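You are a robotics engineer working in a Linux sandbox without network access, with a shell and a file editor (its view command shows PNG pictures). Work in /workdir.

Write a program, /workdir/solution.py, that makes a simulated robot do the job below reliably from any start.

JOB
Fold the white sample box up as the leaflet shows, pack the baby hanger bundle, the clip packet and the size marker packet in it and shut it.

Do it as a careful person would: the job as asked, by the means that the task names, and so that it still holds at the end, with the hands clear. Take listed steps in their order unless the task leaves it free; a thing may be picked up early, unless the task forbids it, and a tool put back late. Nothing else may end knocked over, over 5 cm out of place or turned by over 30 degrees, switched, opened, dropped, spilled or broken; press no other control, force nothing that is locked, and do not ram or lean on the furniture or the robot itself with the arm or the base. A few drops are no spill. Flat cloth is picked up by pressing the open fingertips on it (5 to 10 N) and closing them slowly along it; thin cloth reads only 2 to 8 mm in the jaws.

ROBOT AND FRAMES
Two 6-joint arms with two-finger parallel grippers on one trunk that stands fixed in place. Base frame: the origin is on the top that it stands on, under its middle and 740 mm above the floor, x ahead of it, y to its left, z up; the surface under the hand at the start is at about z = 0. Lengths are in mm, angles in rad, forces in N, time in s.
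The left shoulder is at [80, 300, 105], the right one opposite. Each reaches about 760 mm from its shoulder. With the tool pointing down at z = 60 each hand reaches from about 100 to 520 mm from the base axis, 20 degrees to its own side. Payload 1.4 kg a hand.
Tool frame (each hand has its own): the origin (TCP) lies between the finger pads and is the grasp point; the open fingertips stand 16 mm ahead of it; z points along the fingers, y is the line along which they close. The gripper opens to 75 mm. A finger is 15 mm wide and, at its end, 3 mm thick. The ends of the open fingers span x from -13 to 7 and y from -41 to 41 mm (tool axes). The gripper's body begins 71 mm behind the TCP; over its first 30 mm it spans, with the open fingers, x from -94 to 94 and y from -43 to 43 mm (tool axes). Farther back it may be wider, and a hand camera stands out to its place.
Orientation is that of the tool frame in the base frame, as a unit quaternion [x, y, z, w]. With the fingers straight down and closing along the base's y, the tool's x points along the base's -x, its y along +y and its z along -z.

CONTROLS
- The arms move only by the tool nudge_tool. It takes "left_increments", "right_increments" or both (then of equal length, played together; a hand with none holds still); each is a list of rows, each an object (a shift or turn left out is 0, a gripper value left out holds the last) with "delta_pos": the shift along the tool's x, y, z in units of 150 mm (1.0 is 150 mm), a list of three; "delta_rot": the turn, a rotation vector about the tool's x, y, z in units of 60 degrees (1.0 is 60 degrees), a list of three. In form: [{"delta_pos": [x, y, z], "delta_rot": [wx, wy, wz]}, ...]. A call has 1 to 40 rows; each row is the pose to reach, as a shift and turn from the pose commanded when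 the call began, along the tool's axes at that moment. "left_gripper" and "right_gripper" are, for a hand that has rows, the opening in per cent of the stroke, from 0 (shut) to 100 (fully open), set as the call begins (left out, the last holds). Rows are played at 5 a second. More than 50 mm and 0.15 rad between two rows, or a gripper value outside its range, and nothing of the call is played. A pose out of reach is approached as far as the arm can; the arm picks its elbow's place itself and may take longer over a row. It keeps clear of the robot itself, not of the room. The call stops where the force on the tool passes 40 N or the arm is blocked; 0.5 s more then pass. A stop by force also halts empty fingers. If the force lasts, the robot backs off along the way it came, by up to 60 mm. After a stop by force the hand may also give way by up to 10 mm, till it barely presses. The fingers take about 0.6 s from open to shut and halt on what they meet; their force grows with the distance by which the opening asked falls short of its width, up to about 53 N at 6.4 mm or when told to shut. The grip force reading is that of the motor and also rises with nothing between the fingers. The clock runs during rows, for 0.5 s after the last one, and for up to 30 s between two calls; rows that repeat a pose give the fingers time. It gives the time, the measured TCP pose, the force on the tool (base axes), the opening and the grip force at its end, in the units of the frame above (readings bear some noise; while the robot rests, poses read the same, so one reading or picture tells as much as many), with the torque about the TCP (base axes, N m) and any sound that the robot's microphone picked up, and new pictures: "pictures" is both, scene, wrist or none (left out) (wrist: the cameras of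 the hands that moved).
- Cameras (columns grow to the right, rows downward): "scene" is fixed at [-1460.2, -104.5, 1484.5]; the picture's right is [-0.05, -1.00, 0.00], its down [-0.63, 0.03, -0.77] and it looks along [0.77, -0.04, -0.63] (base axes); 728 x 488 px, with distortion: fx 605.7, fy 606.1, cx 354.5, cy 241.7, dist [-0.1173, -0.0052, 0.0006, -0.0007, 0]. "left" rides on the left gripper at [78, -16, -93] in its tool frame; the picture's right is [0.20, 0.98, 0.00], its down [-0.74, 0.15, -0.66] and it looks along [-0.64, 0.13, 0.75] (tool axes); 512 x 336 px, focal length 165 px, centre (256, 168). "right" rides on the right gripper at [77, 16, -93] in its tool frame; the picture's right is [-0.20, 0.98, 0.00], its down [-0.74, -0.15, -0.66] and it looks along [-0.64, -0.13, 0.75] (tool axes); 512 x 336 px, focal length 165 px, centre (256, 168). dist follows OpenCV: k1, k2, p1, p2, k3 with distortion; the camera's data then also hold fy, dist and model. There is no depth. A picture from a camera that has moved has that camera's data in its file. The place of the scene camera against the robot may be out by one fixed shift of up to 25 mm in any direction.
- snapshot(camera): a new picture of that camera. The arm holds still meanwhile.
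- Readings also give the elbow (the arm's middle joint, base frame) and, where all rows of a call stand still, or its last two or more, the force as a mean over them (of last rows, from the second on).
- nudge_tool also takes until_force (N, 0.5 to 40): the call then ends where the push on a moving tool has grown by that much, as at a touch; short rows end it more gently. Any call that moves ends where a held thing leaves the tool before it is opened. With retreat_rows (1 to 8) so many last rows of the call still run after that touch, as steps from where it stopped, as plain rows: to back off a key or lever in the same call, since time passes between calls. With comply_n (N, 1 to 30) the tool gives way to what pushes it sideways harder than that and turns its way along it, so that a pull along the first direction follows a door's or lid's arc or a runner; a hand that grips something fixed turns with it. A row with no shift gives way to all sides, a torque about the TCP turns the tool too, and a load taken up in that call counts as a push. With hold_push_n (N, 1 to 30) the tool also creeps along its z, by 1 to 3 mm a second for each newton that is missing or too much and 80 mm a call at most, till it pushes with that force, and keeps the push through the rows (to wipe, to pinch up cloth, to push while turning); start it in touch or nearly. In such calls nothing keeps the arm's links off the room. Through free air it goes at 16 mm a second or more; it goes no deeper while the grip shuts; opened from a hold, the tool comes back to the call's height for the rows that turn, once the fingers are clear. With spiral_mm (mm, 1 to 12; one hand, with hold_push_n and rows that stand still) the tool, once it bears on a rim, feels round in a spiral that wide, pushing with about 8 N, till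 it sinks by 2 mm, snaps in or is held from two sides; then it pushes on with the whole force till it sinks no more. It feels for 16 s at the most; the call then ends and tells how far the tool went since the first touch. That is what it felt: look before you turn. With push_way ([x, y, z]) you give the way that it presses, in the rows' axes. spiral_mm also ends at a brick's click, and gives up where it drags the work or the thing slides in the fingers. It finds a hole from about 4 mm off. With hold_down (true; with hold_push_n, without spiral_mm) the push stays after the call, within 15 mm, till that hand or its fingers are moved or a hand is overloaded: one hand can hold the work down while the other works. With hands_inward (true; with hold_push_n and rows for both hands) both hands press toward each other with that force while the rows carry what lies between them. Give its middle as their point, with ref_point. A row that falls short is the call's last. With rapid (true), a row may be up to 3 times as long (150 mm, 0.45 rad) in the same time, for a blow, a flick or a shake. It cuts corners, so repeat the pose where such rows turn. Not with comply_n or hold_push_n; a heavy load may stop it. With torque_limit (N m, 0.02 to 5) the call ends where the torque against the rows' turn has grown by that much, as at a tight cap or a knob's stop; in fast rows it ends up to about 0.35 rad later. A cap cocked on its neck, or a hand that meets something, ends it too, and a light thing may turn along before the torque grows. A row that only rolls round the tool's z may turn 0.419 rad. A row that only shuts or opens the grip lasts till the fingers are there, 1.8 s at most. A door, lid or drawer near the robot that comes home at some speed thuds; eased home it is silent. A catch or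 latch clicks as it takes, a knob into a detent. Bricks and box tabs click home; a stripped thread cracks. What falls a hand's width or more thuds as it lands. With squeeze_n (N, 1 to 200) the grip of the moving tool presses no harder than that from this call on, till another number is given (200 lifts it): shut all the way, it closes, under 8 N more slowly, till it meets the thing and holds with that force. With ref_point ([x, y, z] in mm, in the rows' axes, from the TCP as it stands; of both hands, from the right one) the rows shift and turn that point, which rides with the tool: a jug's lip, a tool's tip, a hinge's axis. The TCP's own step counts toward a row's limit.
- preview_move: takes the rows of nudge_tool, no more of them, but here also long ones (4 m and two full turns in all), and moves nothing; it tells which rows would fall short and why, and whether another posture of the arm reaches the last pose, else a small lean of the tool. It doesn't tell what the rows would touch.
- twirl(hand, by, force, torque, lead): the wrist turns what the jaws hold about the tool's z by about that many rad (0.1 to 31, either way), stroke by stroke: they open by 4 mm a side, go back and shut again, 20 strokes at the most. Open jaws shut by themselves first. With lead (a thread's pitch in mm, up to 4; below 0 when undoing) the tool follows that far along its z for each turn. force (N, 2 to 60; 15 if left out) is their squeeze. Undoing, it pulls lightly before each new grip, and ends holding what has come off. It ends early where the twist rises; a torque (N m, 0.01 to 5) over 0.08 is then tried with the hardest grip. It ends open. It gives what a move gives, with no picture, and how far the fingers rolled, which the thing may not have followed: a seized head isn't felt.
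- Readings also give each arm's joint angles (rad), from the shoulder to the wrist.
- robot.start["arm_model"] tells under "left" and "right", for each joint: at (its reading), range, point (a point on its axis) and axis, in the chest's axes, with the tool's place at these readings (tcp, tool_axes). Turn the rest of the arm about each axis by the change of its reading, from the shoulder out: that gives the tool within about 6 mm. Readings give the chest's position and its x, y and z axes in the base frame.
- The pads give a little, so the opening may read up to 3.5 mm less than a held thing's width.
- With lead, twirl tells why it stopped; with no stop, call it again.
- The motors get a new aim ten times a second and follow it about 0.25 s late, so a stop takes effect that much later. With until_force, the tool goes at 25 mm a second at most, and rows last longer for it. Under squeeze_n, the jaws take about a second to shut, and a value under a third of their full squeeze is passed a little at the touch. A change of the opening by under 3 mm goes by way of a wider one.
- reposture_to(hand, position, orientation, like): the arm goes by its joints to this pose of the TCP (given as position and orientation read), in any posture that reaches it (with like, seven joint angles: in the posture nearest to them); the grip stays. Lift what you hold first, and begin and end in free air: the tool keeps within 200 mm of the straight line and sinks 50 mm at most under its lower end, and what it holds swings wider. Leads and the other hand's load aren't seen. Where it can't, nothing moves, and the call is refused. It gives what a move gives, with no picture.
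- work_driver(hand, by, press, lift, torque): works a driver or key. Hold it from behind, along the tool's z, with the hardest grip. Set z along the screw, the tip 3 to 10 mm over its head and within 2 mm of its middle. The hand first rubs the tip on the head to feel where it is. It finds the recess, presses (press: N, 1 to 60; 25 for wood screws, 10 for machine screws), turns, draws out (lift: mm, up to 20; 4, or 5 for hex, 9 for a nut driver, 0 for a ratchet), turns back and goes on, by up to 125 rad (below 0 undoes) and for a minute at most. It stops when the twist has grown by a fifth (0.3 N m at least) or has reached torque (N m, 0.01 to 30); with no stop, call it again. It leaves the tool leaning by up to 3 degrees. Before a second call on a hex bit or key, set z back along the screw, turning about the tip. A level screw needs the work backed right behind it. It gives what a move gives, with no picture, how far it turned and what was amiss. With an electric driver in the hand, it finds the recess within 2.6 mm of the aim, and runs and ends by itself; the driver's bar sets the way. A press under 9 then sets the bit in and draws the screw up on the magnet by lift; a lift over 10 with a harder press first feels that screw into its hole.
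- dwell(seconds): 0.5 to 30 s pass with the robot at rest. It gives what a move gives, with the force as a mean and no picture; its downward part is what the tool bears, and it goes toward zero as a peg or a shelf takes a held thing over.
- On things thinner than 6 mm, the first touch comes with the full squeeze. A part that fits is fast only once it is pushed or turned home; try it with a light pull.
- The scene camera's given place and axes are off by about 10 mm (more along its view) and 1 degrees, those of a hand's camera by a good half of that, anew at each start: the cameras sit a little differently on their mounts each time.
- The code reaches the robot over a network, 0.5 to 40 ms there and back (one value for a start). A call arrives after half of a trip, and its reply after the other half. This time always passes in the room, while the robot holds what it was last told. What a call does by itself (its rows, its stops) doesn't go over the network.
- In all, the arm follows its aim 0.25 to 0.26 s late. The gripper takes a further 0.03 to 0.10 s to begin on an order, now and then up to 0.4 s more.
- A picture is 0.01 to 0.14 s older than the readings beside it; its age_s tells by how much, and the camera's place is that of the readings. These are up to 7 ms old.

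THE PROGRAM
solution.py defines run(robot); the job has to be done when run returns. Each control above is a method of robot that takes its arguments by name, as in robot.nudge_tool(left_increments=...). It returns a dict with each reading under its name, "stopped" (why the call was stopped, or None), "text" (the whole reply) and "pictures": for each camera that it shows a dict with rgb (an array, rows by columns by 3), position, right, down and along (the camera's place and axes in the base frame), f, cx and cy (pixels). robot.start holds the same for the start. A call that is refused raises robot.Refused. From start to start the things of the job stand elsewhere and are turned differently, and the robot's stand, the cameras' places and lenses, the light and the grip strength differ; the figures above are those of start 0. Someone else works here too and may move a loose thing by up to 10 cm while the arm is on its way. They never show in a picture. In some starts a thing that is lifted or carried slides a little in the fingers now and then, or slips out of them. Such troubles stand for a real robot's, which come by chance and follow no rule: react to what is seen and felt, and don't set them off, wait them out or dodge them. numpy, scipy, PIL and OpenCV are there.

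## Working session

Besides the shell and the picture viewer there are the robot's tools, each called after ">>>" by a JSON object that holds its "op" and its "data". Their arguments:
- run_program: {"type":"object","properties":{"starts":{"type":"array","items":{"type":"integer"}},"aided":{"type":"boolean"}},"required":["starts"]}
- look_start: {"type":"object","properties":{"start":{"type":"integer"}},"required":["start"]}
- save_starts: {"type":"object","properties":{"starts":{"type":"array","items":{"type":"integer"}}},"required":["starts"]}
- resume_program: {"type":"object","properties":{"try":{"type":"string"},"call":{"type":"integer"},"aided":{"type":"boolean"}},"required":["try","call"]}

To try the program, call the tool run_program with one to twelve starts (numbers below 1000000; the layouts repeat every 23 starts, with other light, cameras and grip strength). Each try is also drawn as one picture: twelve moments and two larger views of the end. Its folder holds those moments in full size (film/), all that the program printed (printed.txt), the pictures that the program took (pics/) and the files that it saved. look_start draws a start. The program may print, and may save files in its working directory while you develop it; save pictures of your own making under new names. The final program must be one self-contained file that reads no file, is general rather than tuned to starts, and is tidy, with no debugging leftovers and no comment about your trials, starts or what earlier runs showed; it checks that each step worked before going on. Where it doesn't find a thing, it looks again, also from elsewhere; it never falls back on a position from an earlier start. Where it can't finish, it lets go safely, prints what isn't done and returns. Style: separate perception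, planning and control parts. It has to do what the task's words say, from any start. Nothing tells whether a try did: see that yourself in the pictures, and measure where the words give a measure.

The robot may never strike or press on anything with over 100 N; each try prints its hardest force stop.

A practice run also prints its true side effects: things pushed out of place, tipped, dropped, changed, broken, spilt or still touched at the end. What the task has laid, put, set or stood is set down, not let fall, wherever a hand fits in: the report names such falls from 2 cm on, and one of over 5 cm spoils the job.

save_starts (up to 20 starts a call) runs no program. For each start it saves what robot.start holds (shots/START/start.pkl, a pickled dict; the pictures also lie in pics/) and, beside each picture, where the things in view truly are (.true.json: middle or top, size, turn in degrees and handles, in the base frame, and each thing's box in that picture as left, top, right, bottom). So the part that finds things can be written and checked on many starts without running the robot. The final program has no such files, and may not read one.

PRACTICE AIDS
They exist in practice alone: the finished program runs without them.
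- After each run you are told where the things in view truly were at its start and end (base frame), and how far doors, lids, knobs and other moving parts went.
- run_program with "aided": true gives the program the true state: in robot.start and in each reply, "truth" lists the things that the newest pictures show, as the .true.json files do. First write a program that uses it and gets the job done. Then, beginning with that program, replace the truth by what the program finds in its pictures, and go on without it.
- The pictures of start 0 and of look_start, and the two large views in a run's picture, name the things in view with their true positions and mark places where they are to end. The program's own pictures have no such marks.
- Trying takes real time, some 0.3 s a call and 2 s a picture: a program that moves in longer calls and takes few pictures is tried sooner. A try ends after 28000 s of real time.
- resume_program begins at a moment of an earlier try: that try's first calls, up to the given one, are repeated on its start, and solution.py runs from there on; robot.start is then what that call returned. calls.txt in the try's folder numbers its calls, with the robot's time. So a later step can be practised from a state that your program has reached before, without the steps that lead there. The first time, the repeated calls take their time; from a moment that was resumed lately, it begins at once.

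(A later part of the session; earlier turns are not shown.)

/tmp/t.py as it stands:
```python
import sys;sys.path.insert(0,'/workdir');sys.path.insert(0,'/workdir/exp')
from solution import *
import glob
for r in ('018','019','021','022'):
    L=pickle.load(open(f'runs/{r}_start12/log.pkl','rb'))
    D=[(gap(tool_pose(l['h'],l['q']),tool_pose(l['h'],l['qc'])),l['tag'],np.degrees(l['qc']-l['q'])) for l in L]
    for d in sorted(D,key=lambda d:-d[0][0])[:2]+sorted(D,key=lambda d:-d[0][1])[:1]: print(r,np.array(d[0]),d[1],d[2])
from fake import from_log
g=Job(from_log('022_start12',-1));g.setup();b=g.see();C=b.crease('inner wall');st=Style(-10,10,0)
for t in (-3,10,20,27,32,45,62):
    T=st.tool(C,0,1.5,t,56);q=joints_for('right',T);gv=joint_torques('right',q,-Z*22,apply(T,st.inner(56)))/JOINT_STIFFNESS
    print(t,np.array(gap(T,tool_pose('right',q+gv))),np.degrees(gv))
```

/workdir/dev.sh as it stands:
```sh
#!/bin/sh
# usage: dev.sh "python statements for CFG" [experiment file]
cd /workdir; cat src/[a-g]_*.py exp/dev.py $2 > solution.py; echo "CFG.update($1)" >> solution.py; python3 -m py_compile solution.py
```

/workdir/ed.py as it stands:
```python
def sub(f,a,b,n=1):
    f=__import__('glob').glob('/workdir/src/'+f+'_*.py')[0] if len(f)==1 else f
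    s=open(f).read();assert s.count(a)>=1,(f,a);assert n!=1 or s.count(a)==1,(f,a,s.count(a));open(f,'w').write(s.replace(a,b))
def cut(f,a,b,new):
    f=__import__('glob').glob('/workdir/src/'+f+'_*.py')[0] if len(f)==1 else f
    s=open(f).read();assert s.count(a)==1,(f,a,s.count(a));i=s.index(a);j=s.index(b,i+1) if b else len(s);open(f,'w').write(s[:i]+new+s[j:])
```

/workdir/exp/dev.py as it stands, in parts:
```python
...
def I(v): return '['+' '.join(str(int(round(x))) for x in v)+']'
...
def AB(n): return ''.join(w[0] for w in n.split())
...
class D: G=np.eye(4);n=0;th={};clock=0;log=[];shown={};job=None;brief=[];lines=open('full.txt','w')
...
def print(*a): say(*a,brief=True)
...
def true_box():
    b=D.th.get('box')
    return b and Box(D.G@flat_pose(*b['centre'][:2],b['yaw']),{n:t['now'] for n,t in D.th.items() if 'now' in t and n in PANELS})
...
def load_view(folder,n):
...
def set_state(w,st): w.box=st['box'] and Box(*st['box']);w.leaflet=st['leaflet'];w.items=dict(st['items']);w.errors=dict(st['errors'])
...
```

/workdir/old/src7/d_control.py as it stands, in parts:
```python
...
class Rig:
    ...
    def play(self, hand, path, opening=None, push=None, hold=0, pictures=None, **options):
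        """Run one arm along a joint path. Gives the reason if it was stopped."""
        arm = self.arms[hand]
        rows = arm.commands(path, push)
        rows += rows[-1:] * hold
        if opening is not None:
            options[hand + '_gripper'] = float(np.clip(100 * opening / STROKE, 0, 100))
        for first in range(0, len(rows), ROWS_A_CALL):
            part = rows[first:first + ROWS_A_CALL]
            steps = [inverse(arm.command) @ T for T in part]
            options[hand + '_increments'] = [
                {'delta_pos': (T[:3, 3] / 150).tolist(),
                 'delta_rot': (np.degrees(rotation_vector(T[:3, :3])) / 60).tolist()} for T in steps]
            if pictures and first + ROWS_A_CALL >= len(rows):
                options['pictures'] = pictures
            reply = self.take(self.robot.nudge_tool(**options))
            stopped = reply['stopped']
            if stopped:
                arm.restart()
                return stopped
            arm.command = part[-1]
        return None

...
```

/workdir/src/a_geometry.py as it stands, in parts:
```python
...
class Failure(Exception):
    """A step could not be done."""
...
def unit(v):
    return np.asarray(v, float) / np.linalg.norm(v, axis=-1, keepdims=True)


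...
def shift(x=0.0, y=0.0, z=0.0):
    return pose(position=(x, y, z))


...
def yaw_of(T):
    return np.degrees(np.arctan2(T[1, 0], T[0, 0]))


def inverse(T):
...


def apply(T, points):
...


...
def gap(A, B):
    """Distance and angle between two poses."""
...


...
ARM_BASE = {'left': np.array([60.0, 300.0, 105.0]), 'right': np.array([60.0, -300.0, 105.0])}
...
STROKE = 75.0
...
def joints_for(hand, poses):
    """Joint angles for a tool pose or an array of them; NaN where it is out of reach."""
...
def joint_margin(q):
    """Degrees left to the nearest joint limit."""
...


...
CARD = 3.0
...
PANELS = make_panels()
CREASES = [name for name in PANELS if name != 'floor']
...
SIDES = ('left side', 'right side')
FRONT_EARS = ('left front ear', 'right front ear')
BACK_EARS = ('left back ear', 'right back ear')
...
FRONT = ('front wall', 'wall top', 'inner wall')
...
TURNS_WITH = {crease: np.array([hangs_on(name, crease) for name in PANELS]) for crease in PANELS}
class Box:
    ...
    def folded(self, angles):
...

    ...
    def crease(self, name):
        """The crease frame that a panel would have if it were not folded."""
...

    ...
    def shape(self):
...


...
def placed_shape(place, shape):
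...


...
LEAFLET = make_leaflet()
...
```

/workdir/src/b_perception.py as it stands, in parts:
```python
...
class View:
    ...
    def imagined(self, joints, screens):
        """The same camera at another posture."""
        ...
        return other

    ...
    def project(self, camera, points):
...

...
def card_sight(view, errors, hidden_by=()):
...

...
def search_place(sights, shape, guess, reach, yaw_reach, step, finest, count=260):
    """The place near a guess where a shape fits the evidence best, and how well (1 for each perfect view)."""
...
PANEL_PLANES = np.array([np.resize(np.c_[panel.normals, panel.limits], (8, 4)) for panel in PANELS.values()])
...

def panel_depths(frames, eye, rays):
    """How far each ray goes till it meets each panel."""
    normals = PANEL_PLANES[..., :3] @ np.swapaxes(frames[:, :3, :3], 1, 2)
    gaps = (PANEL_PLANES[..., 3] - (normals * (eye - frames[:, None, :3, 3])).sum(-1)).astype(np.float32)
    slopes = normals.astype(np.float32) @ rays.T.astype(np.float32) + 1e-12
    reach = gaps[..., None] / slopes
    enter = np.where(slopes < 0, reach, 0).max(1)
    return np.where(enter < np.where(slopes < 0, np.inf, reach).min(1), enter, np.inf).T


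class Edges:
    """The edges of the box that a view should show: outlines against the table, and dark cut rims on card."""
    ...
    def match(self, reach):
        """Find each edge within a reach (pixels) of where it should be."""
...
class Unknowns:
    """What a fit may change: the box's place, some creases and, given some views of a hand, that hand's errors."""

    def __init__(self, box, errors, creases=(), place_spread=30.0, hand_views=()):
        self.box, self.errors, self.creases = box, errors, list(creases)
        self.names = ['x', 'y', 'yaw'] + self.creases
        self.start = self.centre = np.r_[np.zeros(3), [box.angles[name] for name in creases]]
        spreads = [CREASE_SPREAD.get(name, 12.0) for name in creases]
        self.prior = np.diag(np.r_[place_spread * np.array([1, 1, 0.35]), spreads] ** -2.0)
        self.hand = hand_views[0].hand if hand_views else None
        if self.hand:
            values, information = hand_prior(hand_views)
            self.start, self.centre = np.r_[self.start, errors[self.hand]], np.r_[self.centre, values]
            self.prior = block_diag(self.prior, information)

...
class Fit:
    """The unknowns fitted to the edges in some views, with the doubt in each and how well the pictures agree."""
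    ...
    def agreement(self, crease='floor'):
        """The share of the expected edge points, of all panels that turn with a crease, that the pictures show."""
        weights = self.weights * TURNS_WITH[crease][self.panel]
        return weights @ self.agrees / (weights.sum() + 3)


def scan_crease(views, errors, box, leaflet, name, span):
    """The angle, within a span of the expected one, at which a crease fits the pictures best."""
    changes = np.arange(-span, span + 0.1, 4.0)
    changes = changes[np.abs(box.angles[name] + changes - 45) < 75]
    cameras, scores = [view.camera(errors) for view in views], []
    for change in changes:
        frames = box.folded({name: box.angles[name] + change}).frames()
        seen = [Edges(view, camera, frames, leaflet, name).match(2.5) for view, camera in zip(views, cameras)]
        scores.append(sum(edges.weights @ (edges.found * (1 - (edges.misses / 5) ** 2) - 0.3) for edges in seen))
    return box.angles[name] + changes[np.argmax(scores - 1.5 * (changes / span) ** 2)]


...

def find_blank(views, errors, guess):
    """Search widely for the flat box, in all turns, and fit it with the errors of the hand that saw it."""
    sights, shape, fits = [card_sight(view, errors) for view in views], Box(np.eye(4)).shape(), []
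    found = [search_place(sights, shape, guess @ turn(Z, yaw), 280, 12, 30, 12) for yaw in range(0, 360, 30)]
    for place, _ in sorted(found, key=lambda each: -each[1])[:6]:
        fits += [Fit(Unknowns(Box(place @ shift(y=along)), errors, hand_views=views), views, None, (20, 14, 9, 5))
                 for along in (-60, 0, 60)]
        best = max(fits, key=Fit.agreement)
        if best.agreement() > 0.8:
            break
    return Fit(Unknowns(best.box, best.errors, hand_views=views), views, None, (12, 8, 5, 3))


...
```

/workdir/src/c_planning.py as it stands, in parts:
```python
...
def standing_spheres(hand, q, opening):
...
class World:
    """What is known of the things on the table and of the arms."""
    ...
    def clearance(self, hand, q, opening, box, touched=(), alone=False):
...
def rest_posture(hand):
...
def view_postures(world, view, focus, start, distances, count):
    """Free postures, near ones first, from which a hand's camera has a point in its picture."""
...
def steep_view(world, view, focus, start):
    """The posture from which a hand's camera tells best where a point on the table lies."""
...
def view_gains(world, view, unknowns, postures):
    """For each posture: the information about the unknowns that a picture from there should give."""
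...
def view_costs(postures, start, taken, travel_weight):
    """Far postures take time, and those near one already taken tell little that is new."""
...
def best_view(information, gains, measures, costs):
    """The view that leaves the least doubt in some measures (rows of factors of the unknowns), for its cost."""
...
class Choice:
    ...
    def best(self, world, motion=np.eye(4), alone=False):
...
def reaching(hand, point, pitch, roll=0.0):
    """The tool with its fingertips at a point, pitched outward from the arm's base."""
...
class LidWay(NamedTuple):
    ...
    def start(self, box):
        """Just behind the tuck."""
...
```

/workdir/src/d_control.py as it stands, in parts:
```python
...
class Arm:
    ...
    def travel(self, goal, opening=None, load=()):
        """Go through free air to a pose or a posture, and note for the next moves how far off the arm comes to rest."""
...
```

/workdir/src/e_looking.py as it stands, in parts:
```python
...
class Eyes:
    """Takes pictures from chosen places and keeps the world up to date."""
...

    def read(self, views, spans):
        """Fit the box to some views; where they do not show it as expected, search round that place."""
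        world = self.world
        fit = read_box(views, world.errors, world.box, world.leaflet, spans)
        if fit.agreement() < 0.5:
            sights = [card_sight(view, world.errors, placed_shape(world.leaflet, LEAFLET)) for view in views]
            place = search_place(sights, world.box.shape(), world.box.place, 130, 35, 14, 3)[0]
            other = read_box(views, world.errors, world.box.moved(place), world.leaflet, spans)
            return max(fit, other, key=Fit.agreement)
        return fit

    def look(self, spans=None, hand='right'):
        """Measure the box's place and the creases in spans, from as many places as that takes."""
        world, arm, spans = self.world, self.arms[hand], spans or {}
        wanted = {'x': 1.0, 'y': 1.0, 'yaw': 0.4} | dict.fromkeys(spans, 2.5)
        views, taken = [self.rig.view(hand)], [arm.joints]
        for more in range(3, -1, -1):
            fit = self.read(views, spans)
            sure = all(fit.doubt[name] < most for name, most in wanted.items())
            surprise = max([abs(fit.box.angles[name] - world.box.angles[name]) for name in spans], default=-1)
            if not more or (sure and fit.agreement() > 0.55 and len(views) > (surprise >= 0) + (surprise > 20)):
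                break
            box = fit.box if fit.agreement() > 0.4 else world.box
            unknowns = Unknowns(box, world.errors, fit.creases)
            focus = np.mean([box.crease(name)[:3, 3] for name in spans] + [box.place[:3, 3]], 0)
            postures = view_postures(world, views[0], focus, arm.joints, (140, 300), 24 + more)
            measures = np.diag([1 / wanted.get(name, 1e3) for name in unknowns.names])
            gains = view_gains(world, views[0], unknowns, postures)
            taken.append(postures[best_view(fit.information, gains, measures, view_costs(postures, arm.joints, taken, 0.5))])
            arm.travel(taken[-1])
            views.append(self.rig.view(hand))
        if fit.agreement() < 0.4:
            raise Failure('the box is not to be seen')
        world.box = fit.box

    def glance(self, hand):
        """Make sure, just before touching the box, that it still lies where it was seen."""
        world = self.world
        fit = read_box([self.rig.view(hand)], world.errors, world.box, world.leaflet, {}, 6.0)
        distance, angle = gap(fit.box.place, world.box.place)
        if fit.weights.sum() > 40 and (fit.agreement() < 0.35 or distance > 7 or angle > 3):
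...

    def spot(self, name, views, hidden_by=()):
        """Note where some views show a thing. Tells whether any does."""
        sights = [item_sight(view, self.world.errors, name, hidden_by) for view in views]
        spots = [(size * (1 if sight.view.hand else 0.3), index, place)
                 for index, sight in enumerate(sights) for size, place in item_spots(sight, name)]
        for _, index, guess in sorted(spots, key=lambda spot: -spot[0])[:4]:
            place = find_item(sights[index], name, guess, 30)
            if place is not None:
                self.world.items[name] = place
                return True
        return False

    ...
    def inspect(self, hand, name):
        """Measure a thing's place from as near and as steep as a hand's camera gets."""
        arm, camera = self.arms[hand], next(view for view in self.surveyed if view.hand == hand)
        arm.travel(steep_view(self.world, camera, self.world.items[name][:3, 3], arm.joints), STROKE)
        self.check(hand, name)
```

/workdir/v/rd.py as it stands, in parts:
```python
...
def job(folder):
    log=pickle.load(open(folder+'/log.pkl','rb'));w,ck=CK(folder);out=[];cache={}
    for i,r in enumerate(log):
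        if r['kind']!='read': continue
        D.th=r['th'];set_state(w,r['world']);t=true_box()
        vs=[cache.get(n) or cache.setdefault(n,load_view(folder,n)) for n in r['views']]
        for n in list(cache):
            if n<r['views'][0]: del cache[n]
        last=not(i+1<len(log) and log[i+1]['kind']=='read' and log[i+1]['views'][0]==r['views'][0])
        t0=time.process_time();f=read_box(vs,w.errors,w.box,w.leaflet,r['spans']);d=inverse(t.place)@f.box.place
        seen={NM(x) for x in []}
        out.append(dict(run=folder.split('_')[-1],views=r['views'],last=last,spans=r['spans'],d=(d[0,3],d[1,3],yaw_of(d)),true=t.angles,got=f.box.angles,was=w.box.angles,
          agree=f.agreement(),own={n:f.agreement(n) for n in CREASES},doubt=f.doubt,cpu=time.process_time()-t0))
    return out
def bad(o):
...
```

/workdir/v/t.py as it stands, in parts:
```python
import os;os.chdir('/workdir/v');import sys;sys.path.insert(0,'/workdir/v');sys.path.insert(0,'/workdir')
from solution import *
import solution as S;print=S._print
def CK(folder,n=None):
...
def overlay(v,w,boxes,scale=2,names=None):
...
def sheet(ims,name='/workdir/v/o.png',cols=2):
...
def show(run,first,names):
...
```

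View /workdir/v/o.png

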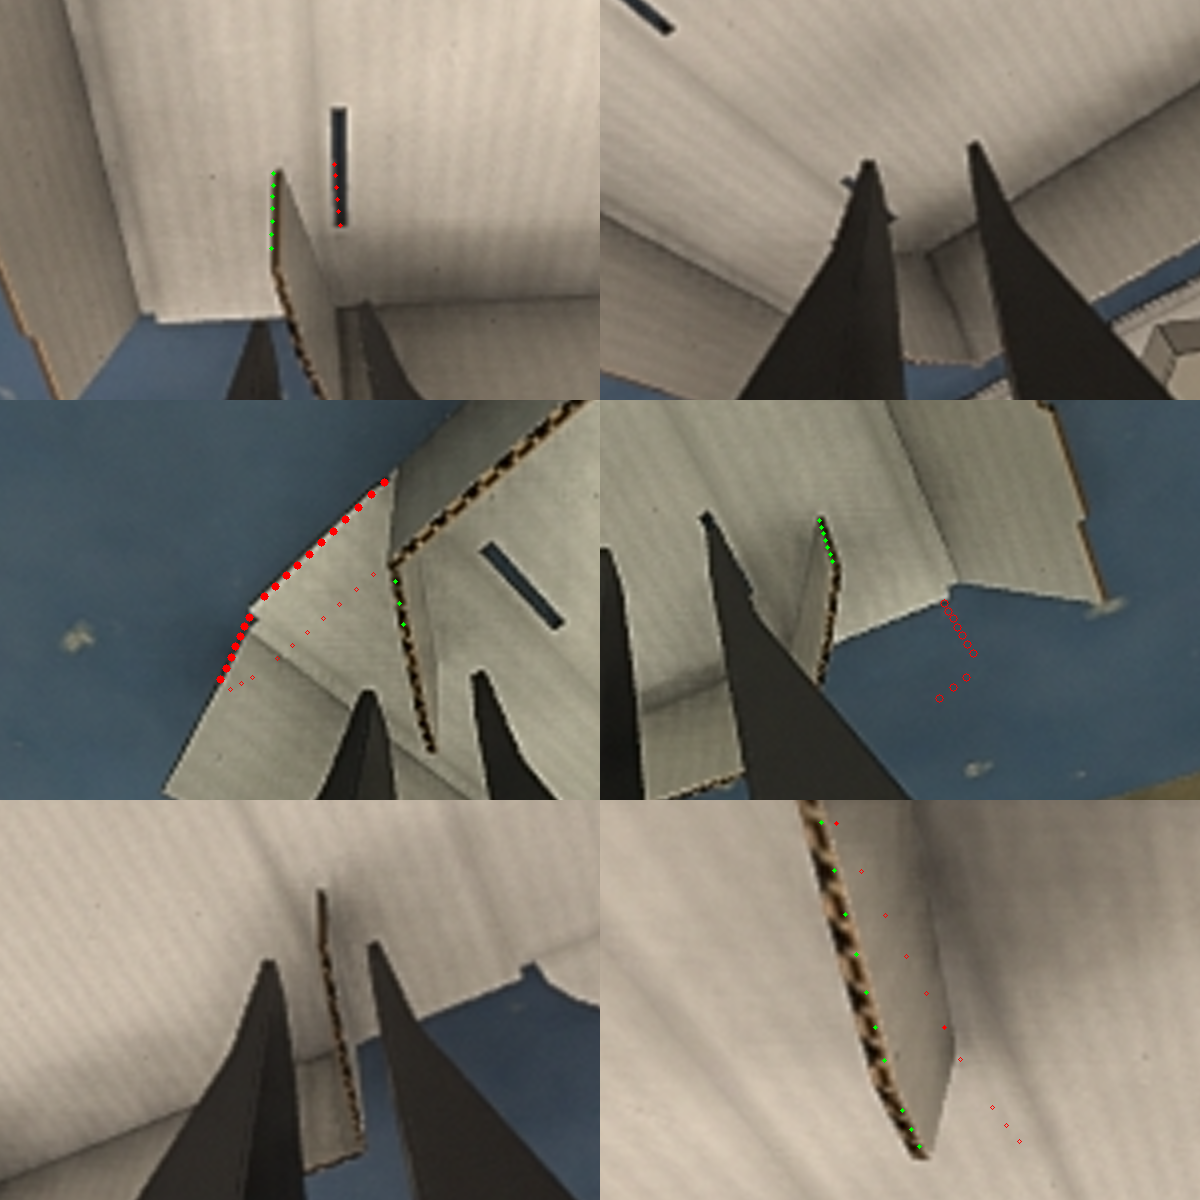

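```bash
cd /workdir; cat > v/e.py <<'E'
from ed import *
cut('b','def scan_crease(','def find_blank','''SLOT_POINTS = np.array([(side * x, -85.3, CARD) for side in (-1, 1) for x in range(44, 82, 4)])


def crease_scores(sight, boxes, leaflet, name):
    """How well a view fits each of some boxes that differ in one crease: by the edges of the panels that turn with it,
    unless these are the edges of something else, and by what they cover."""
    view, camera, own = sight.view, sight.camera, TURNS_WITH[name]
    table = np.array([box.frames() for box in boxes])
    rest = np.where(own[:, None, None], shift(z=-1e5), table[0])
    others = Edges(view, camera, rest, leaflet)
    slots = view.project(camera, apply(boxes[0].place, SLOT_POINTS + np.array([0 * X, Y])[:, None]))[0]
    lines = np.vstack([others.pixels, slots[0]])
    normals = np.vstack([others.normals, unit(np.gradient(slots[0], axis=0)[:, ::-1] * (1, -1) + 1e-9)])
    pixels = np.argwhere(np.abs(sight.evidence[::4, ::4]) > 0.3)[:, ::-1] * 4
    rays = view.rays(camera, pixels)
    centre = table[0, list(PANELS).index(name), :3, 3] - camera[:3, 3]
    radius = max(np.linalg.norm(apply(frame, panel.outline) - camera[:3, 3] - centre, axis=1).max()
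                 for frame, panel in zip(table[0, own], np.array(list(PANELS.values()))[own]))
    near = np.flatnonzero(centre @ centre - np.maximum(rays @ centre, 0) ** 2 < radius ** 2)
    near = near[np.isinf(panel_depths(rest, camera[:3, 3], rays[near]).min(1))]
    evidence, scores = sight.evidence[pixels[near, 1], pixels[near, 0]], []
    for frames in table:
        edges = Edges(view, camera, frames, leaflet, name).match(3.0)
        offsets = (edges.pixels + edges.misses[:, None] * edges.normals)[:, None] - lines
        taken = ((np.abs((offsets * normals).sum(-1)) < 2.5) & (np.linalg.norm(offsets, axis=-1) < 7)
                 & (np.abs(edges.normals @ normals.T) > 0.9)).any(1)
        marks = np.where(edges.found, ~taken * (0.8 - (edges.misses / 5) ** 2), -0.4)
        covered = np.isfinite(panel_depths(frames, camera[:3, 3], rays[near], own).min(1))
        scores.append(edges.weights @ marks + 0.08 * evidence @ covered)
    return np.array(scores)


def scan_crease(sights, box, leaflet, name, expected, span):
    """The angle, within a span of the expected one, at which a crease fits the pictures best."""
    angles = expected + 3.0 * np.arange(-(span // 3), span // 3 + 1)
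    angles = angles[np.abs(angles - 45) < 75]
    boxes = [box.folded({name: angle}) for angle in angles]
    scores = sum(crease_scores(sight, boxes, leaflet, name) for sight in sights)
    return angles[np.argmax(scores - 2.0 * ((angles - expected) / span) ** 2)]


def loose_creases(box):
    """The creases that may have moved: those that are folded or border on a raised side, and are not locked."""
    locked = SIDES + FRONT + FRONT_EARS if min(box.angles[name] for name in FRONT) > 80 else ()
    return [name for name in CREASES if name not in locked
            and (abs(box.angles[name]) > 3 or name in FRONT_EARS + BACK_EARS and box.angles[PANELS[name].parent] > 45)]


def read_box(sights, errors, box, leaflet, spans):
    """Fit the box's place and its creases; spans tells for some creases how far off they may be."""
    views, loose = [sight.view for sight in sights], loose_creases(box)
    fit, spans = Fit(Unknowns(box, errors, spans), views, leaflet, (14, 8, 4)), dict(spans)
    scanned = list(spans)
    for reaches in ((8, 4, 3, 2), (5, 3, 2)):
        rough = fit.box
        for name in filter(scanned.__contains__, CREASES):
            rough = rough.folded({name: scan_crease(sights, rough, leaflet, name, box.angles[name], spans.setdefault(name, 45))})
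        creases = [name for name in CREASES if name in loose or name in spans]
        fit = Fit(Unknowns(rough, errors, creases, usual_place=box.place), views, leaflet, reaches)
        moved = gap(fit.box.place, rough.place)[0] > 3
        scanned = [name for name in CREASES if name in spans and moved
                   or name in creases + ['front wall'] and fit.missed(name) > 4 and fit.agreement(name) < 0.4]
        if not scanned or fit.agreement() < 0.25:
            break
    return fit


''')
sub('b','''def panel_depths(frames, eye, rays):
    """How far each ray goes till it meets each panel."""
    normals = PANEL_PLANES[..., :3] @ np.swapaxes(frames[:, :3, :3], 1, 2)
    gaps = (PANEL_PLANES[..., 3] -''','''def panel_depths(frames, eye, rays, panels=slice(None)):
    """How far each ray goes till it meets each panel."""
    frames, planes = frames[panels], PANEL_PLANES[panels]
    normals = planes[..., :3] @ np.swapaxes(frames[:, :3, :3], 1, 2)
    gaps = (planes[..., 3] -''')
sub('b','''    slots = view.project(camera, apply(boxes[0].place, SLOT_POINTS + np.array([0 * X, Y])[:, None]))[0]
    lines = np.vstack([others.pixels, slots[0]])
    normals = np.vstack([others.normals, unit(np.gradient(slots[0], axis=0)[:, ::-1] * (1, -1) + 1e-9)])''','''    slots = view.project(camera, apply(boxes[0].place, SLOT_POINTS))[0]
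    lines = np.vstack([others.pixels, slots])
    normals = np.vstack([others.normals, unit(np.gradient(slots, axis=0)[:, ::-1] * (1, -1) + 1e-9)])''')
sub('b','creases=(), place_spread=30.0, hand_views=()):','creases=(), place_spread=30.0, hand_views=(), usual_place=None):')
sub('b','''        self.start = self.centre = np.r_[np.zeros(3), [box.angles[name] for name in creases]]
''','''        usual = np.eye(4) if usual_place is None else inverse(box.place) @ usual_place
        self.start = np.r_[np.zeros(3), [box.angles[name] for name in creases]]
        self.centre = np.r_[usual[:2, 3], yaw_of(usual), self.start[3:]]
''')
sub('b','''        return weights @ self.agrees / (weights.sum() + 3)
''','''        return weights @ self.agrees / (weights.sum() + 3)

    def missed(self, crease):
        """How many of those points they do not show."""
        return (self.weights * TURNS_WITH[crease][self.panel]) @ ~self.agrees
''')
cut('e','    def read(self','    def spot(','''    def read(self, views, spans):
        """Fit the box to some views; where they do not show it as expected, search round that place."""
        world = self.world
        sights = [card_sight(view, world.errors, placed_shape(world.leaflet, LEAFLET)) for view in views]
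        fit = read_box(sights, world.errors, world.box, world.leaflet, spans)
        for box in (world.box, world.box.folded(dict.fromkeys(spans, 0.0)))[:1 + bool(spans)]:
            if fit.agreement() < 0.62:
                place = search_place(sights, box.shape(), box.place, 130, 35, 14, 3)[0]
                fit = max(fit, read_box(sights, world.errors, world.box.moved(place), world.leaflet, spans), key=Fit.agreement)
        return fit

    def camera(self, hand):
        """A view of a hand's camera with the jaws open, from which others can be imagined."""
        return next(view for view in self.surveyed if view.hand == hand)

    def look(self, spans=None, hand='right'):
        """Measure the box's place and the creases in spans, from as many places as that takes."""
        world, arm, camera, spans = self.world, self.arms[hand], self.camera(hand), spans or {}
        wanted = {'x': 1.0, 'y': 1.0, 'yaw': 0.4} | dict.fromkeys(spans, 2.5)
        views, taken = [self.rig.view(hand)], [arm.joints]
        for more in range(3, -1, -1):
            fit = self.read(views, spans)
            sure = all(fit.doubt[name] < most for name, most in wanted.items())
            agreed = fit.agreement() > 0.6 and all(fit.agreement(name) > 0.5 for name in spans)
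            surprise = max([abs(fit.box.angles[name] - world.box.angles[name]) for name in spans], default=-1)
            if not more or (sure and agreed and len(views) > (surprise >= 0) + (surprise > 20)):
                break
            box = fit.box if fit.agreement() > 0.4 else world.box
            unknowns = Unknowns(box, world.errors, fit.creases)
            focus = np.mean([box.crease(name)[:3, 3] for name in spans] + [box.place[:3, 3]], 0)
            postures = view_postures(world, camera, focus, arm.joints, (140, 300), 24 + more)
            measures = np.diag([1 / wanted.get(name, 1e3) for name in unknowns.names])
            information = fit.information if agreed else unknowns.prior
            taken.append(postures[best_view(information, view_gains(world, camera, unknowns, postures), measures,
                                            view_costs(postures, arm.joints, taken, 0.5))])
            arm.travel(taken[-1], STROKE)
            views.append(self.rig.view(hand))
        if fit.agreement() < 0.4:
            raise Failure('the box is not to be seen')
        world.box = fit.box

    def glance(self, hand):
        """Make sure, just before touching the box, that it still lies where it was seen."""
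        world = self.world
        fit = Fit(Unknowns(world.box, world.errors, loose_creases(world.box), 6.0), [self.rig.view(hand)], world.leaflet, (14, 8, 4, 2))
        distance, angle = gap(fit.box.place, world.box.place)
        if fit.weights.sum() > 40 and (fit.agreement() < 0.35 or distance > 7 or angle > 3):
            raise Failure('the box is not where it was')

''')
sub('e','''        arm, camera = self.arms[hand], next(view for view in self.surveyed if view.hand == hand)
        arm.travel(steep_view(self.world, camera,''','''        arm = self.arms[hand]
        arm.travel(steep_view(self.world, self.camera(hand),''')
sub('v/rd.py','''t0=time.process_time();f=read_box(vs,w.errors,w.box,w.leaflet,r['spans'])''','''w.box=w.box.folded({n:t.angles[n] for n in CREASES if n not in r['spans'] and abs(t.angles[n]-w.box.angles[n])>14 and not(t.angles[n]==0 and w.box.angles[n]>60) and t.angles[n]>-5})
        E=Eyes.__new__(Eyes);E.world=w;t0=time.process_time();f=READ(E,vs,r['spans'])''')
sub('v/rd.py','import sys','import sys\nREAD=Eyes.read.__closure__[1].cell_contents\nif READ.__name__!="read": READ=Eyes.read.__closure__[0].cell_contents')
E
python3 v/e.py; ./dev.sh "last=12"; cat v/h.py v/rd.py > v/t.py; time OPENBLAS_NUM_THREADS=1 python3 v/t.py run 059 45
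```

```text
early 136 bad 26 place 11 span 13 cpu 0.8
last 120 bad 10 place 2 span 0 cpu 0.96
start2 [219, 222] [-2 0 0] a0.87 lbe:-13/0>0(a0.0,d12)
start2 [234, 237, 240] [0 0 0] a0.88 lbe:-13/0>0(a0.0,d12)
start2 [312, 315] [2 2 0] a0.70 rfe:-15/-15>-32(a0.1,d2)
start2 [924, 927, 930, 933] [21 -164 1] a0.13 lfe:86/72>72(a0.0,d12)
start20 [269, 272] [1 0 0] a0.87 rfe:-14/3>3(a0.0,d12)
start5 [473, 476] [-1 -2 0] a0.79 iw:71/75>71(a0.5,d2)
start8 [251, 254] [-1 -1 1] a0.75 lbe:-14/0>0(a0.0,d12)
start8 [266, 269] [0 -1 0] a0.85 lbe:-14/0>0(a0.0,d12)
start8 [431, 434] [1 5 1] a0.80 ls:85/85>58(a0.6,d3)
start8 [438, 441] [1 0 1] a0.72 ls:85/85>56(a0.5,d8)
real	2m0.622s
user	3m44.846s
sys	0m3.355s
```

```bash
cd /workdir; cat v/h.py v/rd.py - > v/t.py <<'E'
R=pickle.load(open('rd.pkl','rb'))
for o in R:
    b=bad(o)
    if not o['last'] and (b[1] or any(n in o['spans'] for n in b[0])):
        sure=all(o['doubt'][n]<m for n,m in ({'x':1,'y':1,'yaw':.4}|dict.fromkeys(o['spans'],2.5)).items());ag=o['agree']>.6 and all(o['own'][n]>.5 for n in o['spans'])
        if sure and ag: print('ACCEPT',o['run'],o['views'],I(o['d']),'a%.2f'%o['agree'],*[f"{AB(n)}{'*'*(n in o['spans'])}:{o['true'][n]:.0f}/{o['was'][n]:.0f}>{o['got'][n]:.0f}(a{o['own'][n]:.1f},d{o['doubt'].get(n,0):.0f})" for n in b[0]])
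L=[o for o in R if o['last'] and not bad(o)[0] and not bad(o)[1]]
print('good last',len(L),'not agreed',[(o['run'],o['views'][0],round(o['agree'],2),{AB(n):round(o['own'][n],2) for n in o['spans']}) for o in L if not(o['agree']>.6 and all(o['own'][n]>.5 for n in o['spans']))])
for n in CREASES:
    e=[o['got'][n]-o['true'][n] for o in R if o['last'] and n in o['spans']]
    if e: print(AB(n),len(e),np.round([np.mean(e),np.std(e),np.abs(e).max()],1),end='; ')
folder='/workdir/runs/059_start8';log=pickle.load(open(folder+'/log.pkl','rb'));w,ck=CK(folder)
r=[r for r in log if r['kind']=='read' and r['views'][0]==431][-1];D.th=r['th'];set_state(w,r['world']);t=true_box();print(r['spans'],{AB(n):(round(t.angles[n]),round(w.box.angles[n])) for n in CREASES})
vs=[load_view(folder,n) for n in r['views']];sheet([overlay(v,w,[t],1) for v in vs])
E
OPENBLAS_NUM_THREADS=1 python3 v/t.py x
```

```text
good last 110 not agreed [('start2', 369, np.float64(0.87), {'lfe': np.float64(0.44)}), ('start2', 384, np.float64(0.84), {'lfe': np.float64(0.47)}), ('start2', 547, np.float64(0.9), {'rbe': np.float64(0.45)}), ('start2', 563, np.float64(0.84), {'rbe': np.float64(0.4)}), ('start20', 412, np.float64(0.88), {'rfe': np.float64(0.43)}), ('start20', 484, np.float64(0.87), {'lfe': np.float64(0.46)})]
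fw 14 [0.  1.6 2.9]; iw 17 [0.9 3.8 7.5]; bw 1 [-7.1  0.   7.1]; t 3 [0.8 0.7 1.8]; ls 14 [1.4 1.1 2.5]; llw 3 [1.4 1.6 2.5]; lfe 12 [-0.1  0.6  1.3]; lbe 6 [-0.3  0.7  1.5]; rs 15 [1.2 0.9 2.8]; rlw 4 [1.1 0.8 2. ]; rfe 16 [-0.4  0.7  1.9]; rbe 6 [0.1 1.5 2.6]; {'right front ear': 60} {'fw': (0, 0), 'wt': (6, 0), 'iw': (61, 67), 'bw': (0, 0), 'l': (0, 0), 't': (0, 0), 'ls': (85, 85), 'llw': (0, 0), 'lfe': (-14, -14), 'lbe': (-14, -17), 'rs': (86, 87), 'rlw': (0, 0), 'rfe': (-15, -15), 'rbe': (-15, -15)}
```

View /workdir/v/o.png

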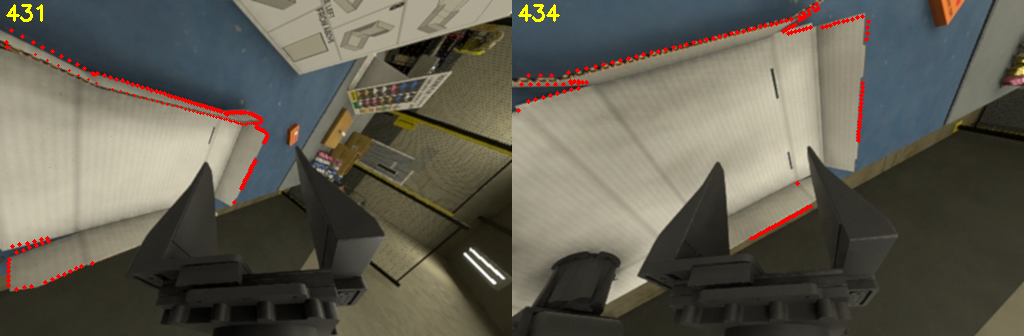

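```bash
cd /workdir; cat v/h.py - > v/t.py <<'E'
w=World();w.bodies['left']=standing_spheres('left',rest_posture('left'),75)
for roll in (0,25,45,60,80,110):
  row=[]
  for p in (30,38,44,48,52,56,60,65):
    best=None
    for d in range(500,800,4):
        T=reaching('right',ARM_BASE['right']*(1,1,0)+(d,0,17),p,roll);q=joints_for('right',T)
        if joint_margin(q)>7: best=(d,int(w.clearance('right',q,0,None)))
    row.append(f'{p}:{best}')
  print(roll,*row)
E
OPENBLAS_NUM_THREADS=1 python3 v/t.py; grep -A14 '> drag' runs/059_start20/full.txt | grep -v 'read\|travel' | head -24 | cut -c1-170;  grep -A14 '> drag' runs/059_start2/full.txt | grep -v 'read\|travel' | head -12| cut -c1-170
```

```text
0 30:(596, 35) 38:(636, 31) 44:(660, 16) 48:(680, 6) 52:(696, -3) 56:(708, -13) 60:(724, -23) 65:(740, -35)
25 30:(600, 35) 38:(640, 32) 44:(664, 17) 48:(680, 7) 52:(696, -2) 56:(712, -12) 60:(724, -22) 65:(740, -34)
45 30:(608, 35) 38:(644, 32) 44:(672, 26) 48:(688, 17) 52:(704, 7) 56:(716, -1) 60:(732, -11) 65:(744, -23)
60 30:(616, 36) 38:(652, 33) 44:(676, 30) 48:(692, 28) 52:(708, 19) 56:(724, 10) 60:(736, 1) 65:(748, -9)
80 30:(628, 37) 38:(664, 34) 44:(688, 32) 48:(704, 30) 52:(716, 28) 56:(732, 26) 60:(744, 24) 65:(756, 14)
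110 30:(648, 33) 38:(684, 29) 44:(704, 26) 48:(720, 24) 52:(732, 17) 56:(744, 9) 60:(752, 2) 65:(764, -7)
682  > drag right size marker packet
685    check size marker packet (908 8 -83) err(0.4 0.7 -0.6)
685    choice 5.8 (array([-156. ,  -35.4,    0. ]), 55, 80)
687   r:drag:2404 tip[-87 -331 21] e[-1 -1 4]1d F[1 1 5] g0.0 
688   r:drag:2405 tip[-172 -212 5] e[15 -4 -12]3d F[4 -7 2] g0.0 
689   r:drag:2407 tip[-189 -211 67] e[-1 -3 -5]0d F[0 1 -2] g0.0 
692    spot size marker packet True (911 12 -90) err(0.1 6.0 -7.7)
692    check size marker packet (911 12 -90) err(0.1 6.0 -7.7)
692  > rest left
692  > drag right size marker packet
695    check size marker packet (908 11 -81) err(-1.9 3.5 1.6)
695    choice 5.9 (array([-155.9,  -36.1,    0. ]), 55, 80)
697   r:drag:2404 tip[-83 -330 22] e[0 1 5]1d F[1 -3 3] g0.0 
698   r:drag:2405 tip[-176 -203 5] e[9 5 -11]2d F[2 -7 0] g0.0 
699   r:drag:2407 tip[-187 -211 83] e[-1 -1 10]2d F[-1 0 -2] g0.0 
702    spot size marker packet True (909 8 -92) err(0.7 4.1 -10.0)
702    check size marker packet (909 8 -92) err(0.7 4.1 -10.0)
702  > rest left
702  > drag right size marker packet
705    check size marker packet (907 9 -83) err(-2.2 3.8 -0.6)
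705    choice 5.8 (array([-155.9,  -35.8,    0. ]), 55, 80)
707   r:drag:2404 tip[-85 -328 22] e[-1 1 5]0d F[0 -2 4] g0.0 
708   r:drag:2405 tip[-176 -202 5] e[10 5 -11]2d F[2 -7 0] g0.0 
709   r:drag:2407 tip[-187 -210 82] e[0 -3 10]2d F[-1 1 -3] g0.0 
598  > drag right size marker packet
601    check size marker packet (798 45 -90) err(-0.8 0.2 1.6)
601    choice 3.1 (array([-113.4,  -39.4,    0. ]), 30, -80)
603   r:drag:2404 tip[90 -237 20] e[1 -1 3]1d F[0 -3 8] g0.0 
604   r:drag:2405 tip[-7 -181 19] e[8 -4 1]2d F[3 -6 6] g0.0 
605   r:drag:2407 tip[-12 -178 68] e[4 -2 -4]1d F[1 -2 -1] g0.0 
608    check size marker packet (751 -42 -90) err(-0.4 -0.8 -0.4)
608  > rest left
608  > transfer right size marker packet 
608    choice 6.8 (Style(along=0, lean=-38, flip=0), 2)
611    check size marker packet (754 -45 -88) err(3.6 -0.8 1.7)
```

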